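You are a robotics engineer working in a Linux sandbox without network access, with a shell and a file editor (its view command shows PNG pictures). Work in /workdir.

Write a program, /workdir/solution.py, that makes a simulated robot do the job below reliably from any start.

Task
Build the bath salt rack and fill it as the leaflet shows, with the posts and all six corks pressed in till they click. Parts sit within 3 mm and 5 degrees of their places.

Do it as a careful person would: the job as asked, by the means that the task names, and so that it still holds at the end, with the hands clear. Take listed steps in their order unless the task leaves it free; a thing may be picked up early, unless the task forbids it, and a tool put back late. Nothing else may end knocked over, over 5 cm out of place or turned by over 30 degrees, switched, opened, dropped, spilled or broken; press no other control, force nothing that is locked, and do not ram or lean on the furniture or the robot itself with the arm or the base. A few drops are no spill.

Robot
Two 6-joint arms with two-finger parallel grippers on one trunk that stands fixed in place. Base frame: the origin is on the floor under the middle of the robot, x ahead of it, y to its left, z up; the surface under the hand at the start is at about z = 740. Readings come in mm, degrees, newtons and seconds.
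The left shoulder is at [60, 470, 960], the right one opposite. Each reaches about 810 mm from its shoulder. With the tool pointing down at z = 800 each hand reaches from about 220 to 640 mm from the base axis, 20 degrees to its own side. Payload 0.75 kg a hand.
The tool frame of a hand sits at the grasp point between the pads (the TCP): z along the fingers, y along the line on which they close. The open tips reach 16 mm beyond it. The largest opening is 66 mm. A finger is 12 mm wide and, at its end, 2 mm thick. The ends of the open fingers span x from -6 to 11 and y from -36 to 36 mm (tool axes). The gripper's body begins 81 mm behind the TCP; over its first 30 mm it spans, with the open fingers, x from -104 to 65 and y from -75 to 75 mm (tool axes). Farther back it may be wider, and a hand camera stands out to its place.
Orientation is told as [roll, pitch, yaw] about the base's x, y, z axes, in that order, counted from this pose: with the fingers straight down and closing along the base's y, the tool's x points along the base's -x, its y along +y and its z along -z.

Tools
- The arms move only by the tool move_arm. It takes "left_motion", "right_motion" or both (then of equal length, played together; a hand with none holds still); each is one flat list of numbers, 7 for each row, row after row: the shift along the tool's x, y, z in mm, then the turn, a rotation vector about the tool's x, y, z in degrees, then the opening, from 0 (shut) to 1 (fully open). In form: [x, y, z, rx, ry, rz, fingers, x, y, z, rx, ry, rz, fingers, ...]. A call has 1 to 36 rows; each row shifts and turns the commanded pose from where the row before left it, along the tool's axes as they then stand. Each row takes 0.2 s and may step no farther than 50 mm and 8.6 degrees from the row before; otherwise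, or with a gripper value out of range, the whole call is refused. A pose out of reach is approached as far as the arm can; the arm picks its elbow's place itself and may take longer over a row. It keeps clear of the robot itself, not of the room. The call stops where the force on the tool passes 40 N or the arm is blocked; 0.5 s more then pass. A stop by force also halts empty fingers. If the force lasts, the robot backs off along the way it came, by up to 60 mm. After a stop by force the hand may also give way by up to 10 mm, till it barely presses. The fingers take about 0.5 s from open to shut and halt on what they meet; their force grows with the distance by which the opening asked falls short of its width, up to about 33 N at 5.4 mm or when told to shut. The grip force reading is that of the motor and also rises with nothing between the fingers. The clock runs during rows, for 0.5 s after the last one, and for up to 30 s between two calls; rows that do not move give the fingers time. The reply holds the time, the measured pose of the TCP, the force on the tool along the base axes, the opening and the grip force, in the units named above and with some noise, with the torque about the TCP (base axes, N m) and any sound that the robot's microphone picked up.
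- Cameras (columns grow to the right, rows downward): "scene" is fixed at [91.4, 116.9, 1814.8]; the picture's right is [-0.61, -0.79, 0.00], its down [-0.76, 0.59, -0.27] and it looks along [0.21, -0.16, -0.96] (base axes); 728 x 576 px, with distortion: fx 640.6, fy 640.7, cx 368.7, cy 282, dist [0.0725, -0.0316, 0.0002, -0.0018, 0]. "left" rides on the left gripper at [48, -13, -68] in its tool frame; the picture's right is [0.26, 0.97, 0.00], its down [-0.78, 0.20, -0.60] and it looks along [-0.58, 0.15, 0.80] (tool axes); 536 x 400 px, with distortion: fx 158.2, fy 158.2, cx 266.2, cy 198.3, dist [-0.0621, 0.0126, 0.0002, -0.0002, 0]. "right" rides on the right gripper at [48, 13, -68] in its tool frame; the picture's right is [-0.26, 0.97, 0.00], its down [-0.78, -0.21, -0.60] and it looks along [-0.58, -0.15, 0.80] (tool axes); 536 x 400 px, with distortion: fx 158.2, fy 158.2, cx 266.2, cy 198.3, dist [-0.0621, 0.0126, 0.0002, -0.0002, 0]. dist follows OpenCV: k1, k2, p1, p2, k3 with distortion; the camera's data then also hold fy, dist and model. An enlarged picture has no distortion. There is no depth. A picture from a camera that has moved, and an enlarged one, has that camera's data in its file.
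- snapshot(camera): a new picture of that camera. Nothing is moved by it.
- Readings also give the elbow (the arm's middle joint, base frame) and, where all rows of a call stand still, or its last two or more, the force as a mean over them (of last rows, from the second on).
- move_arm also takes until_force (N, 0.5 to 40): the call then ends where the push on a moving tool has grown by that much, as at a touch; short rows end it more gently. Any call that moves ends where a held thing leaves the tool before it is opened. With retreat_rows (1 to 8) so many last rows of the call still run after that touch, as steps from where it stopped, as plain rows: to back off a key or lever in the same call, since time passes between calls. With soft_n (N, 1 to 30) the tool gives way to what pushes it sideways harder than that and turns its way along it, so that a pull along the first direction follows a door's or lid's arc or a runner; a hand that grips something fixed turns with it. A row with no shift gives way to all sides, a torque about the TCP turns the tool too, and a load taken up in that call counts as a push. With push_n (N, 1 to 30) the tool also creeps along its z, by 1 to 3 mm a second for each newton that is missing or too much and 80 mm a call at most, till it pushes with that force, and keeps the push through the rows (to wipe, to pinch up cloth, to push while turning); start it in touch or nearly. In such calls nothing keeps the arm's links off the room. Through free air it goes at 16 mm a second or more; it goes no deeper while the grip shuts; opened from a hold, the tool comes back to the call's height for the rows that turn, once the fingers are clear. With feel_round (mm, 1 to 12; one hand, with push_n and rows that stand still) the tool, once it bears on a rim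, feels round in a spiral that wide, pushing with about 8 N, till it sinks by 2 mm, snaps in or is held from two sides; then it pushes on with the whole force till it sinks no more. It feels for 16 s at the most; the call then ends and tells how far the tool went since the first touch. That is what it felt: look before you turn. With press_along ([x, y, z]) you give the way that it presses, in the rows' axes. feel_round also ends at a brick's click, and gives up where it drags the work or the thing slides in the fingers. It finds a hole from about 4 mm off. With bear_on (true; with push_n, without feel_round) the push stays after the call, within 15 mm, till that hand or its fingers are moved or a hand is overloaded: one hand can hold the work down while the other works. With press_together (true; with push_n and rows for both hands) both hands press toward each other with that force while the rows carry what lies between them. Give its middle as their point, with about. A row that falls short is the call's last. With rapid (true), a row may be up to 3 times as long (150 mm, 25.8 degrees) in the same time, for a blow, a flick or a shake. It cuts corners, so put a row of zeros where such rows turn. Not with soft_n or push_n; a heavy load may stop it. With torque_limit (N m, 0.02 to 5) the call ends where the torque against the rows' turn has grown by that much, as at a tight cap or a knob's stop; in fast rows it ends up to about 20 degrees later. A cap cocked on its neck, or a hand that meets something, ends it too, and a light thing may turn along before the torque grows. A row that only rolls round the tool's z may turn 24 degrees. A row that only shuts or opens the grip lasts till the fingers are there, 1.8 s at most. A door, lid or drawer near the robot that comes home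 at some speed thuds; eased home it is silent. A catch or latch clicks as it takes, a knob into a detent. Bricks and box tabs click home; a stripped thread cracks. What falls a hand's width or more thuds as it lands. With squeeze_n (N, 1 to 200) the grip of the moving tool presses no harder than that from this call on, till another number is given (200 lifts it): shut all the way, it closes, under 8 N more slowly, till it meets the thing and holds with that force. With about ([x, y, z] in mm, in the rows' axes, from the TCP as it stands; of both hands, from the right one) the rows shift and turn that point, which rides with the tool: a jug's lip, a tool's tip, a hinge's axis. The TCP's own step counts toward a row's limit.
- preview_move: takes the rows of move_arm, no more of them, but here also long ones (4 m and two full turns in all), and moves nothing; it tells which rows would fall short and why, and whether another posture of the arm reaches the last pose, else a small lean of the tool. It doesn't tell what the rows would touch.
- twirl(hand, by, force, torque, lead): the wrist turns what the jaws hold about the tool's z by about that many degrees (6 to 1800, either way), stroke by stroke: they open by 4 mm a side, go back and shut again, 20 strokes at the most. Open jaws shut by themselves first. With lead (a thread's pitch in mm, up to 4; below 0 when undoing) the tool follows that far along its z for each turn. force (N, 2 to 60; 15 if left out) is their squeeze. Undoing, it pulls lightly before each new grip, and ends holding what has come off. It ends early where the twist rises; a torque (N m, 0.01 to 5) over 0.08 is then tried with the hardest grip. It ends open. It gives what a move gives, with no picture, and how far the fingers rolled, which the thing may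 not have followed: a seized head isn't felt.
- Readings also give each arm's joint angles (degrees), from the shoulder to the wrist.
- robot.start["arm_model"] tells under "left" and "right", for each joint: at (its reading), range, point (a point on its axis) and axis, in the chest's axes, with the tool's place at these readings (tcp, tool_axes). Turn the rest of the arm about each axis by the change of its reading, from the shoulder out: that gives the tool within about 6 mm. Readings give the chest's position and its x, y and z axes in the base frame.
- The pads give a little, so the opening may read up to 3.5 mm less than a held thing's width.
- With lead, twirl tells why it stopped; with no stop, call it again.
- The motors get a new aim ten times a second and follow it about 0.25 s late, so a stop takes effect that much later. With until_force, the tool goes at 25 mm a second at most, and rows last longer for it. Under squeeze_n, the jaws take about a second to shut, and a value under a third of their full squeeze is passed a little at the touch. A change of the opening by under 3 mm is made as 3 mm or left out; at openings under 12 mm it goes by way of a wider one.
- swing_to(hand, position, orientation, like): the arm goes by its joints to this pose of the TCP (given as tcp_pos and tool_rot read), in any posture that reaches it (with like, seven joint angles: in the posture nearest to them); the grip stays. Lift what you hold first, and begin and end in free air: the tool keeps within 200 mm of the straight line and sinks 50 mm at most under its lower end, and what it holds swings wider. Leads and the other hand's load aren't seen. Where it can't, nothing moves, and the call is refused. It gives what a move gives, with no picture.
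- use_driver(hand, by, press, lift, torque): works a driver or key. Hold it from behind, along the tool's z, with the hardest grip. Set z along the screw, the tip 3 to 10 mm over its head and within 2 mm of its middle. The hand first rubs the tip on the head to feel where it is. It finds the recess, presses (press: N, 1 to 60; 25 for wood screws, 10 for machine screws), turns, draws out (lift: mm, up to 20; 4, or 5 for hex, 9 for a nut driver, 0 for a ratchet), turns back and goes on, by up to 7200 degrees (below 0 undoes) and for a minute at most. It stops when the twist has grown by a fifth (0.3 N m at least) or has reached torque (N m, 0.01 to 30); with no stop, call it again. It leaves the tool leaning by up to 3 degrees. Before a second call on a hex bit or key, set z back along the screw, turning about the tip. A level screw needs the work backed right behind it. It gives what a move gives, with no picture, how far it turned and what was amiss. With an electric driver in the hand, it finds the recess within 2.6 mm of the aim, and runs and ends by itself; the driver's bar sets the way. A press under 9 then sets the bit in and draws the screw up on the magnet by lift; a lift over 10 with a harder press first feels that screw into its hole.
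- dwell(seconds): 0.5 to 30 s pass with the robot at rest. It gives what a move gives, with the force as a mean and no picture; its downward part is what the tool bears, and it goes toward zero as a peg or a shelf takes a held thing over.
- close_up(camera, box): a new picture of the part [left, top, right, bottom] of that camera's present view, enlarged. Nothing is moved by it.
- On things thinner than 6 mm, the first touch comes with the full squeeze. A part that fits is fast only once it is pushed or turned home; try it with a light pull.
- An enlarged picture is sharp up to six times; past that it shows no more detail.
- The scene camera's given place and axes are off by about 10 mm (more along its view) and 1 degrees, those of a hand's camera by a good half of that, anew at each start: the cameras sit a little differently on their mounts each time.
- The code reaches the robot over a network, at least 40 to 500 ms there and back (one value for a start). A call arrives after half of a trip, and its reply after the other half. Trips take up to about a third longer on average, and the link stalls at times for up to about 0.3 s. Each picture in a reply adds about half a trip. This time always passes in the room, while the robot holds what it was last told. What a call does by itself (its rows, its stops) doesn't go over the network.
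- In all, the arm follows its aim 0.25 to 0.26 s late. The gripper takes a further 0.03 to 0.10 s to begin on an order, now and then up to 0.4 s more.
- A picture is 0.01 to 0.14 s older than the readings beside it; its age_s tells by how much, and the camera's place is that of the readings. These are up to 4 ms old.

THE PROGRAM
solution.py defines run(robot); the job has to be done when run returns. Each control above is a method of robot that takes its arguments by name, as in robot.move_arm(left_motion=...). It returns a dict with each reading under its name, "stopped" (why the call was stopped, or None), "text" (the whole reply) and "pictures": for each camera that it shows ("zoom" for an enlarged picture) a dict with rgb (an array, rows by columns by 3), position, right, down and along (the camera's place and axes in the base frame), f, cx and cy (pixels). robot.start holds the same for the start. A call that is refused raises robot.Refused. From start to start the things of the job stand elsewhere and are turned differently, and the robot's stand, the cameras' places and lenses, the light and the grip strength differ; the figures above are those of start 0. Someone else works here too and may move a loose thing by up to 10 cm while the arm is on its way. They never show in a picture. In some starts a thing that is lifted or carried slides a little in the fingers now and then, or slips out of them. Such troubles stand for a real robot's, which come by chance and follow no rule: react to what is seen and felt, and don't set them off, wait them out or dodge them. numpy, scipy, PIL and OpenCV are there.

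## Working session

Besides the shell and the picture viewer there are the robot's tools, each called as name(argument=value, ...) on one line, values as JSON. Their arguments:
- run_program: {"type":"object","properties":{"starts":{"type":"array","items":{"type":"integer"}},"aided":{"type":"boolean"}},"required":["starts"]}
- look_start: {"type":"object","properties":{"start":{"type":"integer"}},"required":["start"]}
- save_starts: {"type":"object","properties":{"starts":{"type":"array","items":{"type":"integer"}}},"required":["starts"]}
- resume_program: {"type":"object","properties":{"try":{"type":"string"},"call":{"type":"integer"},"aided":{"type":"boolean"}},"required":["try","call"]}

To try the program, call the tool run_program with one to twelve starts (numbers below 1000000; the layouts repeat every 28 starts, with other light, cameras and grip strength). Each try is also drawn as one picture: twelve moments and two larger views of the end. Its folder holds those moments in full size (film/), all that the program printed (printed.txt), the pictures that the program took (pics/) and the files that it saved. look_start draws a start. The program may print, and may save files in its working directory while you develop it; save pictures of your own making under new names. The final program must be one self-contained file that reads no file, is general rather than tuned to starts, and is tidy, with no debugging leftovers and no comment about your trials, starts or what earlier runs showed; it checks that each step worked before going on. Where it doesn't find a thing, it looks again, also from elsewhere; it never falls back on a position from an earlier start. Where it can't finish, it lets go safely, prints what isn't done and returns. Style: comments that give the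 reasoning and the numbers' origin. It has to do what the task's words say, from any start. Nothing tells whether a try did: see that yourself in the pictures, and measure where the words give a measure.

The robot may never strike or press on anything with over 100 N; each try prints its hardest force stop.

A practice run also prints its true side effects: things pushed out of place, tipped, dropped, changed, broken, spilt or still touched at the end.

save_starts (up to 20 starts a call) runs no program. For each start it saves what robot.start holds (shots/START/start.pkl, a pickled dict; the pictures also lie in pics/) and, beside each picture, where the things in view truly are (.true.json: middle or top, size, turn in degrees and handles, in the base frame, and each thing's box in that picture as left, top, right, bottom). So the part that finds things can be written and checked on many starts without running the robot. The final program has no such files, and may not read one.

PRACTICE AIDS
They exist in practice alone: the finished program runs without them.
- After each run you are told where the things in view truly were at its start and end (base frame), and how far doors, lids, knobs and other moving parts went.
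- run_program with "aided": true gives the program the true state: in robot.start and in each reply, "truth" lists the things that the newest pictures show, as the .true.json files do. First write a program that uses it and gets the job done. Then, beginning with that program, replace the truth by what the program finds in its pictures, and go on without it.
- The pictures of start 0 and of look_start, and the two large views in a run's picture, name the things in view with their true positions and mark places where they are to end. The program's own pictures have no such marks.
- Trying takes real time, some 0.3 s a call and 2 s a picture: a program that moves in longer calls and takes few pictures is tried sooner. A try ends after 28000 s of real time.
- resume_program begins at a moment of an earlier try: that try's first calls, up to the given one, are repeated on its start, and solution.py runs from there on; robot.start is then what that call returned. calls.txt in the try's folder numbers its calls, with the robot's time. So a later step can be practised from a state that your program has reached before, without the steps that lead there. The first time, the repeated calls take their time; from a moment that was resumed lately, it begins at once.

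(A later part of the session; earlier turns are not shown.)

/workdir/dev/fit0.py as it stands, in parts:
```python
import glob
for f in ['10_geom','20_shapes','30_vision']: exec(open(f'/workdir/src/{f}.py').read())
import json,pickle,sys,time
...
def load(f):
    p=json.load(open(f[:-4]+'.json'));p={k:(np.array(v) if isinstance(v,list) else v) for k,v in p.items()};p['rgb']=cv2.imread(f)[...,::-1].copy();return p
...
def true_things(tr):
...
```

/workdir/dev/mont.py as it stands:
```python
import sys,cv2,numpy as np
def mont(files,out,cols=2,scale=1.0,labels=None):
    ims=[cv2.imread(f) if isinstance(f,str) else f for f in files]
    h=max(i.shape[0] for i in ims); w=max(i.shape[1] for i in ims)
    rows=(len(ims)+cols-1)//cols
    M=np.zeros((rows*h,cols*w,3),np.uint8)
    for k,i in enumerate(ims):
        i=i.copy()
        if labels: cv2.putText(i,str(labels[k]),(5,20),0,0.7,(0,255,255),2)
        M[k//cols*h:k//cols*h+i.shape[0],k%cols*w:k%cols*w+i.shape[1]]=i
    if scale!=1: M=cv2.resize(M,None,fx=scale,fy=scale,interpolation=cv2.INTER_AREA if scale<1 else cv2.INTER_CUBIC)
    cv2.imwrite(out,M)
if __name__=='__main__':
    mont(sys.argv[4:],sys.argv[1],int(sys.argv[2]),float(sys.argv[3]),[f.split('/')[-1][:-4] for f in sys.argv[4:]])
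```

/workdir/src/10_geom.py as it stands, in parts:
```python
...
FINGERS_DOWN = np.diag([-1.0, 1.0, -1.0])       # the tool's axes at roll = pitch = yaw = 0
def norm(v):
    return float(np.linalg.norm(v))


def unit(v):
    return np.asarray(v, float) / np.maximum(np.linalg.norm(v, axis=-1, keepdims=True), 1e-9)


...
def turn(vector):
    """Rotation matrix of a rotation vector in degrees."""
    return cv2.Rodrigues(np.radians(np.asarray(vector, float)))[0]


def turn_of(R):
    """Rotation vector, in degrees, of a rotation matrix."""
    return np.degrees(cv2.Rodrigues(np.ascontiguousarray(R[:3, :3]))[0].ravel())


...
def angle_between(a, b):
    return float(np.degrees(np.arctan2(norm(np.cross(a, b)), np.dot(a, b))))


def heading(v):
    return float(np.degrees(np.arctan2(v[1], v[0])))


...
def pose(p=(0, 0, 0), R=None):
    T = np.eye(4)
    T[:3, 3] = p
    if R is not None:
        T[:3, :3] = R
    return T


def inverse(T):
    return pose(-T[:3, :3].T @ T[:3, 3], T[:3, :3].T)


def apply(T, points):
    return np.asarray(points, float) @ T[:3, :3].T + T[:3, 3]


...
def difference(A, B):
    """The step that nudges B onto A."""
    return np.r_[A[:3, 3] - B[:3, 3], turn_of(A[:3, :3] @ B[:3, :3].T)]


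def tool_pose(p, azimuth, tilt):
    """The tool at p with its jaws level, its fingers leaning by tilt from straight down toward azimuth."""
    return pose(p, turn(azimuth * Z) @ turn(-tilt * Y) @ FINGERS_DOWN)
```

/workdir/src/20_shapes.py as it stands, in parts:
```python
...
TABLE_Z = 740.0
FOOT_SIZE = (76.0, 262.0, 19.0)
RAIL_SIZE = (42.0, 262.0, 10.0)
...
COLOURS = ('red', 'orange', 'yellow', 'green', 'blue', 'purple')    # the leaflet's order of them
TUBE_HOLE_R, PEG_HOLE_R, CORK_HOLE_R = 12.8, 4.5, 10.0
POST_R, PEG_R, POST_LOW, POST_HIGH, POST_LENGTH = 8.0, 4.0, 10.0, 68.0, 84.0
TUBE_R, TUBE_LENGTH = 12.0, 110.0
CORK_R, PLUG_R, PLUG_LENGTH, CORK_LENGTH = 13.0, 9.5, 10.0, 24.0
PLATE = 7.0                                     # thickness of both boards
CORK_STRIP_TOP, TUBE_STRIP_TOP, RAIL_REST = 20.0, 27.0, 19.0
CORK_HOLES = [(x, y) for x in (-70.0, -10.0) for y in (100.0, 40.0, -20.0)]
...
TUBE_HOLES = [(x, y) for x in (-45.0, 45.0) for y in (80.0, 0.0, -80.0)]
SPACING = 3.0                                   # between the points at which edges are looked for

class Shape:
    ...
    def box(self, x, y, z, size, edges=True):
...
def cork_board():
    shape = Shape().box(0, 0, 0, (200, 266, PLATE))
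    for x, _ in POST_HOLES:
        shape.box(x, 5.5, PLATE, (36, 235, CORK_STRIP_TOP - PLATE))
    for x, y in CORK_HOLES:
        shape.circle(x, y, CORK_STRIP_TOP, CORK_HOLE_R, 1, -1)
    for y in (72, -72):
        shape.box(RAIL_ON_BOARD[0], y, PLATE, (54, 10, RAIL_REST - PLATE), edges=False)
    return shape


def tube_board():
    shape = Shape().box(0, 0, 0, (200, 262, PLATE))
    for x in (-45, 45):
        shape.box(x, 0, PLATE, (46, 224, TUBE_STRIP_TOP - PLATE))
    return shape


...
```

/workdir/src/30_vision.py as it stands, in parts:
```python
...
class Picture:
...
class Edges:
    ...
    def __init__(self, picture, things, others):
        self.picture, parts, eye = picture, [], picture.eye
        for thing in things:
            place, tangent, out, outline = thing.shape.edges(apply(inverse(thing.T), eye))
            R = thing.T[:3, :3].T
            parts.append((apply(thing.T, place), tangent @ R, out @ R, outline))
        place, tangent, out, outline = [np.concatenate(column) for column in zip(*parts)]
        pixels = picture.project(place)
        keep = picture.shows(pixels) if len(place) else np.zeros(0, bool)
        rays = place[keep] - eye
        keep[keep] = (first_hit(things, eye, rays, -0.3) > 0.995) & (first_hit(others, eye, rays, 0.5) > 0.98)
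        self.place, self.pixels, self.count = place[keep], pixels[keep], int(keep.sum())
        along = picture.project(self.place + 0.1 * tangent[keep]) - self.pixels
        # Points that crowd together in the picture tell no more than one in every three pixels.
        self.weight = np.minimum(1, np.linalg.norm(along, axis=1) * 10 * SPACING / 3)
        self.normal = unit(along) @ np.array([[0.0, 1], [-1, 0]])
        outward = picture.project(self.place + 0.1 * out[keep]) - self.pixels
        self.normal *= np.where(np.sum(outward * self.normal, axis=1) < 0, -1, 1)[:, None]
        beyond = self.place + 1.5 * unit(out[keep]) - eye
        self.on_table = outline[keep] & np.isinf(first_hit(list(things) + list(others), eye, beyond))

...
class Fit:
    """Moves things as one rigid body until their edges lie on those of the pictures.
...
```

```bash
cd /workdir; cat > src/40_kin.py <<'E'
# ----------------------------------------------------------------------------------------------
# The arms: waist, shoulder and elbow, then a wrist whose three axes meet in one point.
# ----------------------------------------------------------------------------------------------
class Linkage:
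    """Kinematics of an arm.  Both arms' angles count the same way here: right-handed about +z or +y."""
    CRANK = np.degrees(np.arctan2(60, 300))     # the elbow sits 60 mm ahead of the upper arm's 300 mm line

    def __init__(self, model, chest):
        points = np.array(model['point'])
        self.shoulder = points[1] + chest
        self.upper, self.fore = norm(points[3] - points[1]), norm(points[5] - points[3])
        self.hand = norm(np.array(model['tcp']) - points[5])
        self.limits = np.delete(np.array(model['range']), 2, axis=0)    # the third joint is a dummy

    def frames(self, q):
        """The tool's pose, and a point and an axis for each joint."""
        waist = turn(q[0] * Z)
        elbow = self.shoulder + waist @ turn((q[1] + self.CRANK) * Y) @ Z * self.upper
        fore = waist @ turn((q[1] + q[2]) * Y)
        wrist = elbow + fore[:, 2] * self.fore
        rolled = fore @ turn(q[3] * Z)
        R = rolled @ turn(q[4] * Y) @ turn(q[5] * Z)
        return (pose(wrist + R[:, 2] * self.hand, R), np.array([self.shoulder] * 2 + [elbow] + [wrist] * 3),
                np.array([Z, waist[:, 1], waist[:, 1], fore[:, 2], rolled[:, 1], R[:, 2]]))

    def forward(self, q):
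        return self.frames(q)[0]

    def jacobian(self, q, point=None):
        """Motion of the point (mm) and turn of the tool (radians) for each radian of each joint."""
        T, points, axes = self.frames(q)
        return np.r_[np.cross(axes, (T[:3, 3] if point is None else point) - points).T, axes.T]

    def stretch(self, T):
        return norm(T[:3, 3] - T[:3, 2] * self.hand - self.shoulder)

    def angles(self, T):
        """The joint angles for a tool pose, elbow up; beyond its reach the arm just points there."""
        wrist = T[:3, 3] - T[:3, 2] * self.hand - self.shoulder
        d = min(norm(wrist), self.upper + self.fore - 0.1)
        rise = np.degrees(np.arccos((self.upper ** 2 + d ** 2 - self.fore ** 2) / (2 * self.upper * d)))
        drop = np.degrees(np.arccos((self.fore ** 2 + d ** 2 - self.upper ** 2) / (2 * self.fore * d)))
        lean = angle_between(Z, wrist)
        M = (turn(heading(wrist) * Z) @ turn((lean + drop) * Y)).T @ T[:3, :3]
        return np.array([heading(wrist), lean - rise - self.CRANK, rise + drop + self.CRANK,
                         heading(M[:, 2]), angle_between(Z, M[:, 2]), heading((-M[2, 0], M[2, 1]))])


E
sed -i "s/'30_vision'\]/'30_vision','40_kin']/" dev/fit0.py
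cat > dev/t5.py <<'E'
exec(open('/workdir/dev/fit0.py').read())
for st in (11,24):
  s=pickle.load(open(f'shots/{st}/start.pkl','rb'))
  K={k:Linkage(s['arm_model'][k],np.array([0,0,960.])) for k in('left','right')}
  log=pickle.load(open(f'runs/007_start{st}/log.pkl','rb'))[::2]
  E,TT={'left':[],'right':[]},{'left':[],'right':[]}
  for l in log:
    k=K[l['side']];r=l['r'];q=k.angles(l['T']);qc=k.angles(l['cmd'])
    tau=k.jacobian(q).T@np.r_[np.array(r[l['side']+'_ft_force'])/1000,r[l['side']+'_ft_torque']]
    if st==11: print(l['side'][0],(abs(q)-abs(np.delete(r[l['side']+'_joint angles'],2))).round(1),(qc-q).round(2),tau.round(2))
    E[l['side']].append(qc-q);TT[l['side']].append(tau)
  for sd in E:
    e,t=np.radians(E[sd]),np.array(TT[sd]);print(sd,[np.polyfit(e[:,j],t[:,j],1).round(2) for j in range(6)])
print(k.shoulder,k.upper,k.fore,k.hand)
E
python3 dev/t5.py
```

```text
l [ 0.1 -0.1  0.1  0.  -0.1  0.1] [-0.27  0.46 -0.78  0.75  0.31  0.  ] [-0.1   1.18  2.93  0.07  1.72 -0.04]
l [-0.  -0.1  0.1  0.1 -0.1  0. ] [-0.12 -0.89  0.56  1.2  -0.57 -0.72] [-0.16  0.33 -2.11 -0.03 -1.5  -0.  ]
l [ 0.  -0.1  0.1  0.1 -0.  -0. ] [ 0.06  0.28 -0.86  0.81  0.17 -0.07] [-0.25  0.41  2.29  0.19  1.3   0.02]
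l [-0.  -0.  -0.   0.   0.1 -0. ] [-0.23  0.14 -0.03  0.71 -0.07 -0.43] [0.58 1.04 3.05 0.05 2.13 0.03]
l [ 0.  -0.  -0.   0.1  0.   0. ] [ 0.08 -0.94  0.1   1.47 -0.1  -0.93] [ 0.33  0.46 -1.99  0.02 -1.12  0.07]
l [-0.  -0.1  0.1  0.  -0.   0. ] [-0.38  0.46 -0.81  0.48  0.44 -0.64] [0.2  0.55 2.52 0.28 1.61 0.02]
l [ 0.  -0.1  0.1 -0.1 -0.1  0. ] [-0.32  0.21 -0.24  0.69 -0.12 -0.63] [ 0.22  0.32  2.16  0.23  1.43 -0.03]
l [ 0.  -0.1  0.1  0.  -0.   0. ] [-0.33  0.14 -0.14  0.69 -0.15 -0.65] [-0.17  0.02  1.46 -0.08  1.19  0.01]
l [ 0.1 -0.   0.  -0.1  0.   0. ] [-0.3   0.04 -0.04  0.6  -0.19 -0.62] [-0.18 -0.39 -0.28 -0.14  0.09  0.02]
r [-0.  -0.1  0.3  0.  -0.2  0. ] [-0.13  0.39 -0.57  0.07  0.16 -0.11] [ 0.28  1.06  2.84 -0.07  1.94  0.02]
r [ 0.  -0.1  0.1 -0.1  0.   0. ] [-0.27 -1.07  0.97 -0.28 -0.99  0.01] [ 0.34  0.22 -2.55  0.18 -1.68  0.06]
r [-0.  -0.1  0.2  0.1 -0.1 -0. ] [-0.17  0.3  -0.34 -0.18 -0.16 -0.26] [ 0.24  0.78  2.77 -0.22  1.43 -0.01]
r [ 0.  -0.1  0.1  0.  -0.   0.2] [ 0.18  0.39 -0.36 -0.11  0.01  0.22] [-0.15  0.77  2.64  0.25  1.58  0.02]
r [ 0.  -0.1  0.1 -0.1 -0.  -0.2] [-0.39 -0.73  0.63  0.61 -0.43 -0.88] [ 0.12  0.22 -2.24  0.03 -1.1  -0.12]
r [-0.  -0.3  0.7  0.1 -0.3  0.1] [ 0.81  0.73 -1.68  0.05  1.05  1.52] [ 0.5  -0.2   0.4   0.26  0.88 -0.  ]
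r [-0.  -0.6  1.1 -0.  -0.5  0. ] [-4.8  -2.01 -4.61  6.66 24.9  -2.64] [ 0.47 -0.26 -0.84  0.2  -1.18 -0.02]
r [ 0.  -0.6  1.1 -0.1 -0.6  0.1] [-4.78 -2.3  -2.65  6.66 23.65 -2.82] [-0.17  0.06  0.51 -0.06  0.82 -0.06]
r [-0.  -0.2  0.2 -0.  -0.1  0.1] [-4.71 -3.51  0.    6.57 22.25 -2.76] [-0.17 -0.35 -0.13 -0.15  0.08  0.03]
r [-0.  -0.4  0.6  0.  -0.2  0.1] [-4.71 -2.69 -1.71  6.66 23.1  -2.81] [ 0.5  -0.37  0.    0.23  0.33  0.01]
left [array([-3.73,  0.04]), array([10.75,  0.44]), array([-185.39,    0.31]), array([-6.87,  0.16]), array([168.11,   0.85]), array([-3.02, -0.02])]
right [array([0.97, 0.23]), array([14.11,  0.45]), array([-4.66,  0.26]), array([-0.15,  0.07]), array([-1.13,  0.5 ]), array([ 0.36, -0.  ])]
left [array([-13.96,  -0.17]), array([43.92,  0.79]), array([-75.18,   1.32]), array([-23.27,   0.32]), array([-65.88,   1.13]), array([-0.18, -0.  ])]
right [array([3.89, 0.  ]), array([41.9 ,  1.19]), array([5.39, 1.21]), array([-1.71,  0.01]), array([-2.4 ,  0.81]), array([-0.37, -0.  ])]
[  60. -470.  960.] 305.8963876870729 299.9448282601319 199.72315839681687
```

```bash
cd /workdir; cat > dev/lib1.py <<'E'
import pickle
np.set_printoptions(suppress=True,linewidth=200,precision=2)
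from scipy.spatial.transform import Rotation as Rot
LOG=open('log.txt','w')
def log(*a): print(*a,file=LOG,flush=True)
class Arm0:
    def __init__(s,robot,side):
        s.robot=robot;s.side=side;s.k=Linkage(robot.start['arm_model'][side],np.array(robot.start['chest position']));s.take(robot.start);s.cmd=s.T.copy();s.g=1.
    def take(s,r):
        s.r=r;s.T=pose(r[s.side+'_tcp_pos'],Rot.from_euler('xyz',r[s.side+'_tool_rot'],degrees=True).as_matrix()@FINGERS_DOWN);s.q=s.k.angles(s.T);s.F=np.array(r[s.side+'_ft_force']);s.M=np.array(r[s.side+'_ft_torque']);s.w=r[s.side+'_gripper_width']
    def rows(s,T,mm=30,deg=7,g=None):
        if g is not None:s.g=g
        A=s.cmd;d=T[:3,3]-A[:3,3];w=turn_of(A[:3,:3].T@T[:3,:3])
        n=int(max(1,np.ceil(np.linalg.norm(d)/mm),np.ceil(np.linalg.norm(w)/deg)))
        s.cmd=T.copy()
        return [list((A[:3,:3]@turn(w*i/n)).T@d/n)+list(w/n)+[s.g] for i in range(n)]
    def play(s,rows,**k):
        for i in range(0,len(rows),36):
            r=s.robot.move_arm(**{s.side+'_motion':[float(x) for row in rows[i:i+36] for x in row]},**k)
            s.take(r)
            if r['stopped']: log('STOP',r['stopped']);break
        return r
    def go(s,T,mm=30,deg=7,g=None,**k): return s.play(s.rows(T,mm,deg,g),**k)
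E
cat > exp/e4.py <<'E'
def run(robot):
    R=Arm0(robot,'right')
    tr=robot.start['truth']
    foot=np.array([t for t in tr if t['name']=='salt rack foot'][0]['centre'])
    log(robot.preview_move(right_motion=[0,0,0,0,0,0,1]))
    log(R.T[:3,3])
    R.go(tool_pose([foot[0]-30,foot[1]-100,950],45,25))
    P=np.array([foot[0]-25,foot[1]-60,830])
    R.go(tool_pose(P,50,30),g=0)
    q0=R.k.angles(R.cmd)
    for j,a in enumerate([.25,.4,.4,1,.6,1]):
        o=[];qc=q0.copy()
        for d in [6,0,-6,-5,-4,-3,-2,-1,0,1,2,1,0,-1,-2,0]:
            qc[j]=q0[j]+d*a;R.go(R.k.forward(qc));o.append(R.q[j]-q0[j])
        log(j,a,np.array(o),R.q-q0)
    rec=[]
    def shot(tag):
        r=robot.snapshot(camera='right');rec.append(dict(tag=tag,T=R.T.copy(),cmd=R.cmd.copy(),F=R.F,M=R.M,pic=r['pictures']['right']))
    for z in list(range(790,700,-8))+[740,780,800]:
        R.go(tool_pose([P[0],P[1],z],50,30),mm=8);log(z,R.T[:3,3]-[P[0],P[1],0],R.F,R.M,R.k.angles(R.cmd)-R.q);shot(z)
    R.go(tool_pose([P[0],P[1],790],50,30),mm=8)
    r=R.go(tool_pose([P[0],P[1],750],50,30),mm=4,until_force=4);log(r['text'])
    log(robot.preview_move(right_motion=[0,0,0,0,0,0,0])['text'])
    d=R.T[:3,:3].T@-Z
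    for f in (5,15,25):
        r=R.play([[0,0,0,0,0,0,0]]*15,push_n=f,press_along=[float(x) for x in d]);log(f,R.T[:3,3]-[P[0],P[1],0],R.F,R.M,R.q,[l for l in r['text'].split('\n') if not l.startswith(('left','right','chest'))]);shot(f)
    pickle.dump(rec,open('log.pkl','wb'))
E
cat src/10_geom.py src/40_kin.py dev/lib1.py exp/e4.py > solution.py
```

```text
(no output)
```

run_program(starts=[23], aided=true)

```text
start 23: the program ran to its end; ended at 131 s after 138 calls; force stops 3, the hardest at 44 N; side effects: salt foot is still touched; picture: runs/008_start23/film.png
truly, at the start (base frame, mm): salt rack foot middle [385.0, -111.0, 750.0], turned -90.0 degrees; rack rail middle [437.0, -405.0, 764.0], turned -90.0 degrees; salt tube middle [405.0, 172.0, 802.0], turned -90.0 degrees; salt tube middle [315.0, 92.0, 802.0], turned -90.0 degrees; salt tube middle [315.0, 252.0, 802.0], turned -90.0 degrees; salt tube middle [405.0, 92.0, 802.0], turned -90.0 degrees; salt tube middle [315.0, 172.0, 802.0], turned -90.0 degrees; salt tube middle [405.0, 252.0, 802.0], turned -90.0 degrees; rack post middle [300.0, -495.0, 792.0], turned -90.0 degrees; rack post middle [360.0, -495.0, 792.0], turned -90.0 degrees; tube cork middle [256.0, -389.0, 752.0], turned 148.0 degrees; tube cork middle [300.0, -365.0, 762.0], turned -90.0 degrees; tube cork middle [300.0, -425.0, 762.0], turned -90.0 degrees; tube cork middle [360.0, -305.0, 762.0], turned -90.0 degrees; tube cork middle [360.0, -365.0, 762.0], turned -90.0 degrees; tube cork middle [293.0, -256.0, 752.0], turned -75.0 degrees
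truly, at the end (base frame, mm): salt rack foot middle [385.0, -109.0, 750.0], turned -90.0 degrees; rack rail middle [437.0, -405.0, 764.0], turned -90.0 degrees; salt tube middle [405.0, 172.0, 802.0], turned -90.0 degrees; salt tube middle [315.0, 92.0, 802.0], turned -90.0 degrees; salt tube middle [315.0, 252.0, 802.0], turned -90.0 degrees; salt tube middle [405.0, 92.0, 802.0], turned -90.0 degrees; salt tube middle [315.0, 172.0, 802.0], turned -90.0 degrees; salt tube middle [405.0, 252.0, 802.0], turned -90.0 degrees; tube cork middle [256.0, -389.0, 752.0], turned 148.0 degrees; tube cork middle [300.0, -365.0, 762.0], turned -90.0 degrees; tube cork middle [300.0, -425.0, 762.0], turned -90.0 degrees; tube cork middle [360.0, -305.0, 762.0], turned -90.0 degrees; tube cork middle [360.0, -365.0, 762.0], turned -90.0 degrees; tube cork middle [293.0, -256.0, 752.0], turned -75.0 degrees; leaflet middle [582.0, -110.0, 873.0], turned -90.0 degrees; cork and rail board middle [370.0, -405.0, 751.0], turned -90.0 degrees
```

```bash
cd /workdir; grep -v '^left\|^chest' runs/008_start23/log.txt | cut -c1-600
```

```text
{'stopped': None, 'text': 'every row is in reach', 'every row is in reach': '', 'truth': [{'name': 'salt rack foot', 'centre': [385.0, -111.0, 750.0], 'size': [262.0, 76.0, 20.0], 'yaw': -90.0, 'tilt': 0, 'foot_top_z': [740.0, 759.0]}, {'name': 'rack rail', 'centre': [437.0, -405.0, 764.0], 'size': [262.0, 42.0, 10.0], 'yaw': -90.0, 'tilt': 0, 'foot_top_z': [759.0, 769.0]}, {'name': 'salt tube', 'centre': [405.0, 172.0, 802.0], 'size': [24.0, 24.0, 110.0], 'yaw': -90.0, 'tilt': 0, 'foot_top_z': [747.0, 857.0]}, {'name': 'salt tube', 'centre': [315.0, 92.0, 802.0], 'size': [24.0, 24.0, 110.0], 
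[ 396.  -395.8 1077.6]
0 0.25 [ 1.12 -0.28 -1.66 -1.66 -1.32 -1.08 -0.82 -0.73 -0.51 -0.15  0.05  0.08  0.   -0.43 -0.49 -0.21] [-0.21 -0.05 -0.06 -3.25 -0.03  2.77]
1 0.4 [ 1.76  1.05 -1.41 -1.48 -1.5  -1.5  -1.19 -0.81 -0.43  0.07  0.43  0.4   0.35  0.35  0.28  0.35] [-0.23  0.35 -0.03 -3.35  0.05  2.91]
2 0.4 [ 2.04  0.43 -2.03 -2.06 -2.04 -1.53 -1.08 -0.87 -0.4  -0.12  0.42  0.45  0.11 -0.07 -0.46 -0.34] [-0.04  0.24 -0.34 -4.24 -0.09  4.23]
3 1 [ 2.58 -1.69 -8.97 -8.8  -7.45 -5.31 -5.31 -5.77 -3.29 -2.36 -1.24 -1.62 -3.38 -4.7  -4.22 -2.9 ] [-0.16  0.19 -0.07 -2.9   0.08  2.19]
4 0.6 [ 3.14  0.42 -3.58 -2.97 -2.84 -2.16 -1.38 -0.92 -0.57  0.39  0.95  0.72 -0.14 -0.28 -0.83 -0.6 ] [-0.07  0.22 -0.11 -2.13 -0.6   1.87]
5 1 [ 8.84  4.79 -1.98 -2.54 -1.38  0.71  1.75  1.78  1.8   4.23  4.47  4.45  2.31  1.49 -1.96  0.73] [-0.23  0.22 -0.1  -1.48 -0.15  0.73]
790 [  3.8   0.1 793.6] [ 0.3 -0.6  1.5] [-0.04  0.14  0.11] [  0.09   0.34   0.52  12.56  -0.03 -11.81]
782 [  3.3  -0.3 785.9] [-0.4 -1.3  1.8] [0.   0.18 0.14] [  0.06   0.48   0.56  22.03   0.05 -21.13]
774 [  3.2  -0.2 778.4] [-3.3 -3.8  6.7] [0.02 0.09 0.08] [  0.11   0.58   0.41  16.85   0.47 -15.92]
766 [  7.    2.3 778.8] [-11.2  -9.3  18.7] [-0.33  0.03 -0.08] [ 0.18  1.64  0.44  6.73  0.77 -5.91]
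758 [  9.6   4.1 779.3] [-17.8 -14.8  31.8] [-0.42  0.17 -0.08] [ 0.32  2.86  0.35  5.16  0.81 -3.88]
STOP stopped in row 1 (right hand): the force on the tool passed its limit at 44 N (the readings are from after the stop); the commanded pose is now the measured one
750 [ 11.8   7.2 779.8] [1.9 2.1 1.7] [ 0.23 -0.1   0.01] [ 0.31  4.01  0.45  7.43  1.03 -7.16]
742 [ 12.7   7.5 779.8] [-5.2 -3.4 11.5] [-0.23  0.09 -0.02] [ 0.29  5.41  0.2   8.67  1.85 -7.38]
734 [ 15.5   9.1 779.6] [-12.   -9.9  26.1] [-0.33  0.22  0.03] [ 0.36  6.52 -0.    4.75  1.86 -3.66]
STOP stopped in row 1 (right hand): the force on the tool passed its limit at 40 N (the readings are from after the stop); the commanded pose is now the measured one
726 [ 18.8  12.8 780.2] [-1.5 -0.1  1.7] [ 0.19 -0.05 -0.01] [ 0.38  7.58  0.18  5.34  2.06 -4.4 ]
718 [ 20.4  13.3 780.1] [-7.2 -6.4 14.7] [-0.23  0.16 -0.02] [ 0.38  8.9  -0.17  3.87  2.57 -2.67]
STOP stopped in row 1 (right hand): the force on the tool passed its limit at 40 N (the readings are from after the stop); the commanded pose is now the measured one
710 [ 21.4  14.6 780.1] [-0.1 -0.9  2. ] [ 0.2  -0.05  0.  ] [ 0.35 10.25 -0.39  4.82  3.36 -3.46]
702 [ 22.6  15.6 780.2] [-6.4 -5.7 13.5] [-0.21  0.13  0.03] [ 0.34 11.6  -0.85  3.93  3.65 -2.41]
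740 [ 18.1  10.9 803.4] [ 5.1  3.7 -5.4] [0.18 0.02 0.05] [  0.35   9.18  -0.08  14.06   2.82 -13.29]
780 [ 10.4   6.2 839.9] [-0.4  1.6 -4.4] [-0.01 -0.16 -0.09] [  0.31   9.    -0.46  38.08  -1.31 -38.43]
800 [  9.9   4.2 860.7] [ 0.3  0.7 -6.2] [ 0.13 -0.13 -0.07] [  0.29   8.98   0.11  19.36  -3.08 -18.32]
time: 119.0
right_tcp_pos: [377.3, -159.3, 822.2]
right_tool_rot: [-2.8, -36.2, 52.7]
right_ft_force: [-2.2, -2.3, 2.7]
right_ft_torque: [0.02, 0.02, 0.06]
right_gripper_width: 0.0
right_gripper_force: 0.0
right_joint angles: [43.1, 18.2, 0.0, 125.9, 94.7, 2.9, -102.5]
right_elbow: [170.0, -366.9, 1226.1]
right joints allow a turn about the tool's z of: [310.0, -80.0]
stops so far: 3, the hardest at 44 N
every row is in reach
5 [ 19.7  13.  780.4] [-3.1 -4.8 10.6] [-0.23  0.11  0.05] [  43.06   25.75  125.92  162.19    9.08 -169.38] ['time: 122.8', 'stops so far: 3, the hardest at 44 N']
15 [ 21.4  14.9 780. ] [-8.6 -7.  15.1] [ 0.08  0.02 -0.02] [  43.03   26.18  125.87  163.66   10.33 -170.83] ['time: 126.8', 'stops so far: 3, the hardest at 44 N']
25 [ 24.3  17.2 779.9] [-12.  -11.6  29.5] [-0.27  0.22  0.07] [  43.01   26.71  125.74  166.03   11.88 -173.14] ['time: 130.8', 'stops so far: 3, the hardest at 44 N']
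```

```bash
cd /workdir; python3 - <<'E'
import re
s=open('src/20_shapes.py').read()
s=s.replace("FOOT_SIZE = (76.0, 262.0, 19.0)","FOOT_SIZE = (76.0, 262.0, 19.5)")
s=s.replace("12.8, 4.5, 10.0","12.75, 4.45, 9.55").replace("8.0, 4.0, 10.0, 68.0, 84.0","8.0, 4.0, 11.0, 66.0, 84.0")
s=s.replace("13.0, 9.5, 10.0, 24.0","13.0, 9.2, 11.0, 24.0").replace("20.0, 27.0, 19.0","21.0, 33.0, 19.3")
s=s.replace("shape.box(x, 5.5, PLATE, (36, 235,","shape.box(x, 5, PLATE, (36, 234,").replace("(46, 224,","(44, 220,")
open('src/20_shapes.py','w').write(s)
s=open('src/30_vision.py').read()
s=s.replace("""        self.normal = unit(along)""","""        # An edge that lies on the table is lost in its own shadow: good to search by, but not to measure.
        self.weight *= np.where(self.place[:, 2] - TABLE_Z < 1.5, 0.15, 1.0) if lying else 1.0
        self.normal = unit(along)""").replace("if lying else 1.0","").replace("self.place[:, 2] - TABLE_Z < 1.5","low[keep]")
s=s.replace("parts.append((apply(thing.T, place), tangent @ R, out @ R, outline))","parts.append((apply(thing.T, place), tangent @ R, out @ R, outline,\n                          (place[:, 2] < 0.1) & (thing.kind in ON_TABLE)))").replace("place, tangent, out, outline = [np.conc","place, tangent, out, outline, low = [np.conc").replace("0.15, 1.0) \n","0.15, 1.0)\n")
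open('src/30_vision.py','w').write(s)
s=open('src/20_shapes.py').read()
s=s.replace("SPACING = 3.0 ","ON_TABLE = ('foot', 'cork board', 'tube board')\nSPACING = 3.0 ")
open('src/20_shapes.py','w').write(s)
E
cat > dev/t6.py <<'E'
exec(open('/workdir/dev/fit0.py').read())
log=pickle.load(open(f'runs/008_start23/log.pkl','rb'))
W0=json.load(open(f'shots/23/pics/000_scene.true.json'))['things']
s=pickle.load(open(f'shots/23/start.pkl','rb'));k=Linkage(s['arm_model']['right'],np.array([0,0,960.]))
for l in log[:5]+log[-3:]:
    W=true_things(W0);pic=Picture(l['pic']);pic.blind[175:]=1
    A=[w for w in W if w.kind in('foot',)]
    f=Fit([pic],A,[],l['T'][:3,3],np.diag([6,6,6,2.5,2.5,2.5]))
    d=difference(inverse(f.move)@l['T'],l['T']);q=k.angles(l['T'])
    print(l['tag'],'m%.2f n%d'%(f.match,f.count),d.round(1),l['F'],q,(k.jacobian(q).T@np.r_[l['F']/1000,l['M']]),k.angles(l['cmd'])-q)
E
python3 dev/t6.py
```

```text
790 m0.94 n192 [-6.3  9.4  0.8 -0.9 -1.7  3.5] [ 0.3 -0.6  1.5] [ 43.25  21.04 126.09  44.14   4.   -50.61] [-0.16 -0.48 -0.18 -0.06  0.01 -0.06] [  0.09   0.34   0.52  12.67  -0.03 -11.92]
782 m0.91 n152 [-6.4  9.   0.4 -1.1 -1.7  3.5] [-0.4 -1.3  1.8] [ 43.28  22.32 126.05  54.84   3.35 -61.5 ] [-0.13 -0.43  0.18 -0.06  0.14 -0.05] [  0.06   0.48   0.56  22.18   0.07 -21.28]
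774 m0.90 n112 [-7.1  8.5  0.3 -1.4 -1.2  3.3] [-3.3 -3.8  6.7] [ 43.23  23.65 126.15  83.78   2.9  -90.5 ] [-0.09 -1.89  0.54 -0.04  0.11 -0.03] [  0.11   0.58   0.41  16.76   0.48 -15.83]
766 m0.89 n120 [-8.1  8.  -0.2 -1.7 -0.9  3.3] [-11.2  -9.3  18.7] [  43.15   24.05  126.02  114.2     3.1  -120.85] [ 0.44 -5.16  1.77 -0.08 -0.17 -0.03] [ 0.18  1.64  0.44  6.54  0.77 -5.72]
758 m0.92 n123 [-9.2  8.  -0.6 -1.8 -0.7  3.4] [-17.8 -14.8  31.8] [  43.02   24.3   125.97  129.83    3.88 -136.98] [ 0.73 -9.19  2.22 -0.08 -0.24 -0.01] [ 0.32  2.86  0.35  5.03  0.82 -3.75]
5 m0.92 n140 [-10.5   7.4  -2.   -1.8  -0.7   3.5] [-3.1 -4.8 10.6] [  43.07   25.78  125.94  162.31    9.12 -169.5 ] [-0.52 -3.5  -0.19 -0.04  0.08 -0.08] [  0.27   2.87   0.2  -18.13  -3.43  19.4 ]
15 m0.89 n144 [-11.1   7.3  -1.8  -1.7  -0.6   3.5] [-8.6 -7.  15.1] [  43.04   26.2   125.88  163.76   10.37 -170.92] [ 0.43 -4.83  0.67 -0.    0.25  0.06] [  0.3    2.44   0.25 -19.57  -4.68  20.82]
25 m0.89 n148 [-11.6   7.7  -1.6  -1.7  -0.5   3.5] [-12.  -11.6  29.5] [  43.02   26.74  125.76  166.12   11.92 -173.21] [  0.1  -10.01  -0.43  -0.08   0.82  -0.07] [  0.31   1.91   0.38 -21.93  -6.23  23.11]
```

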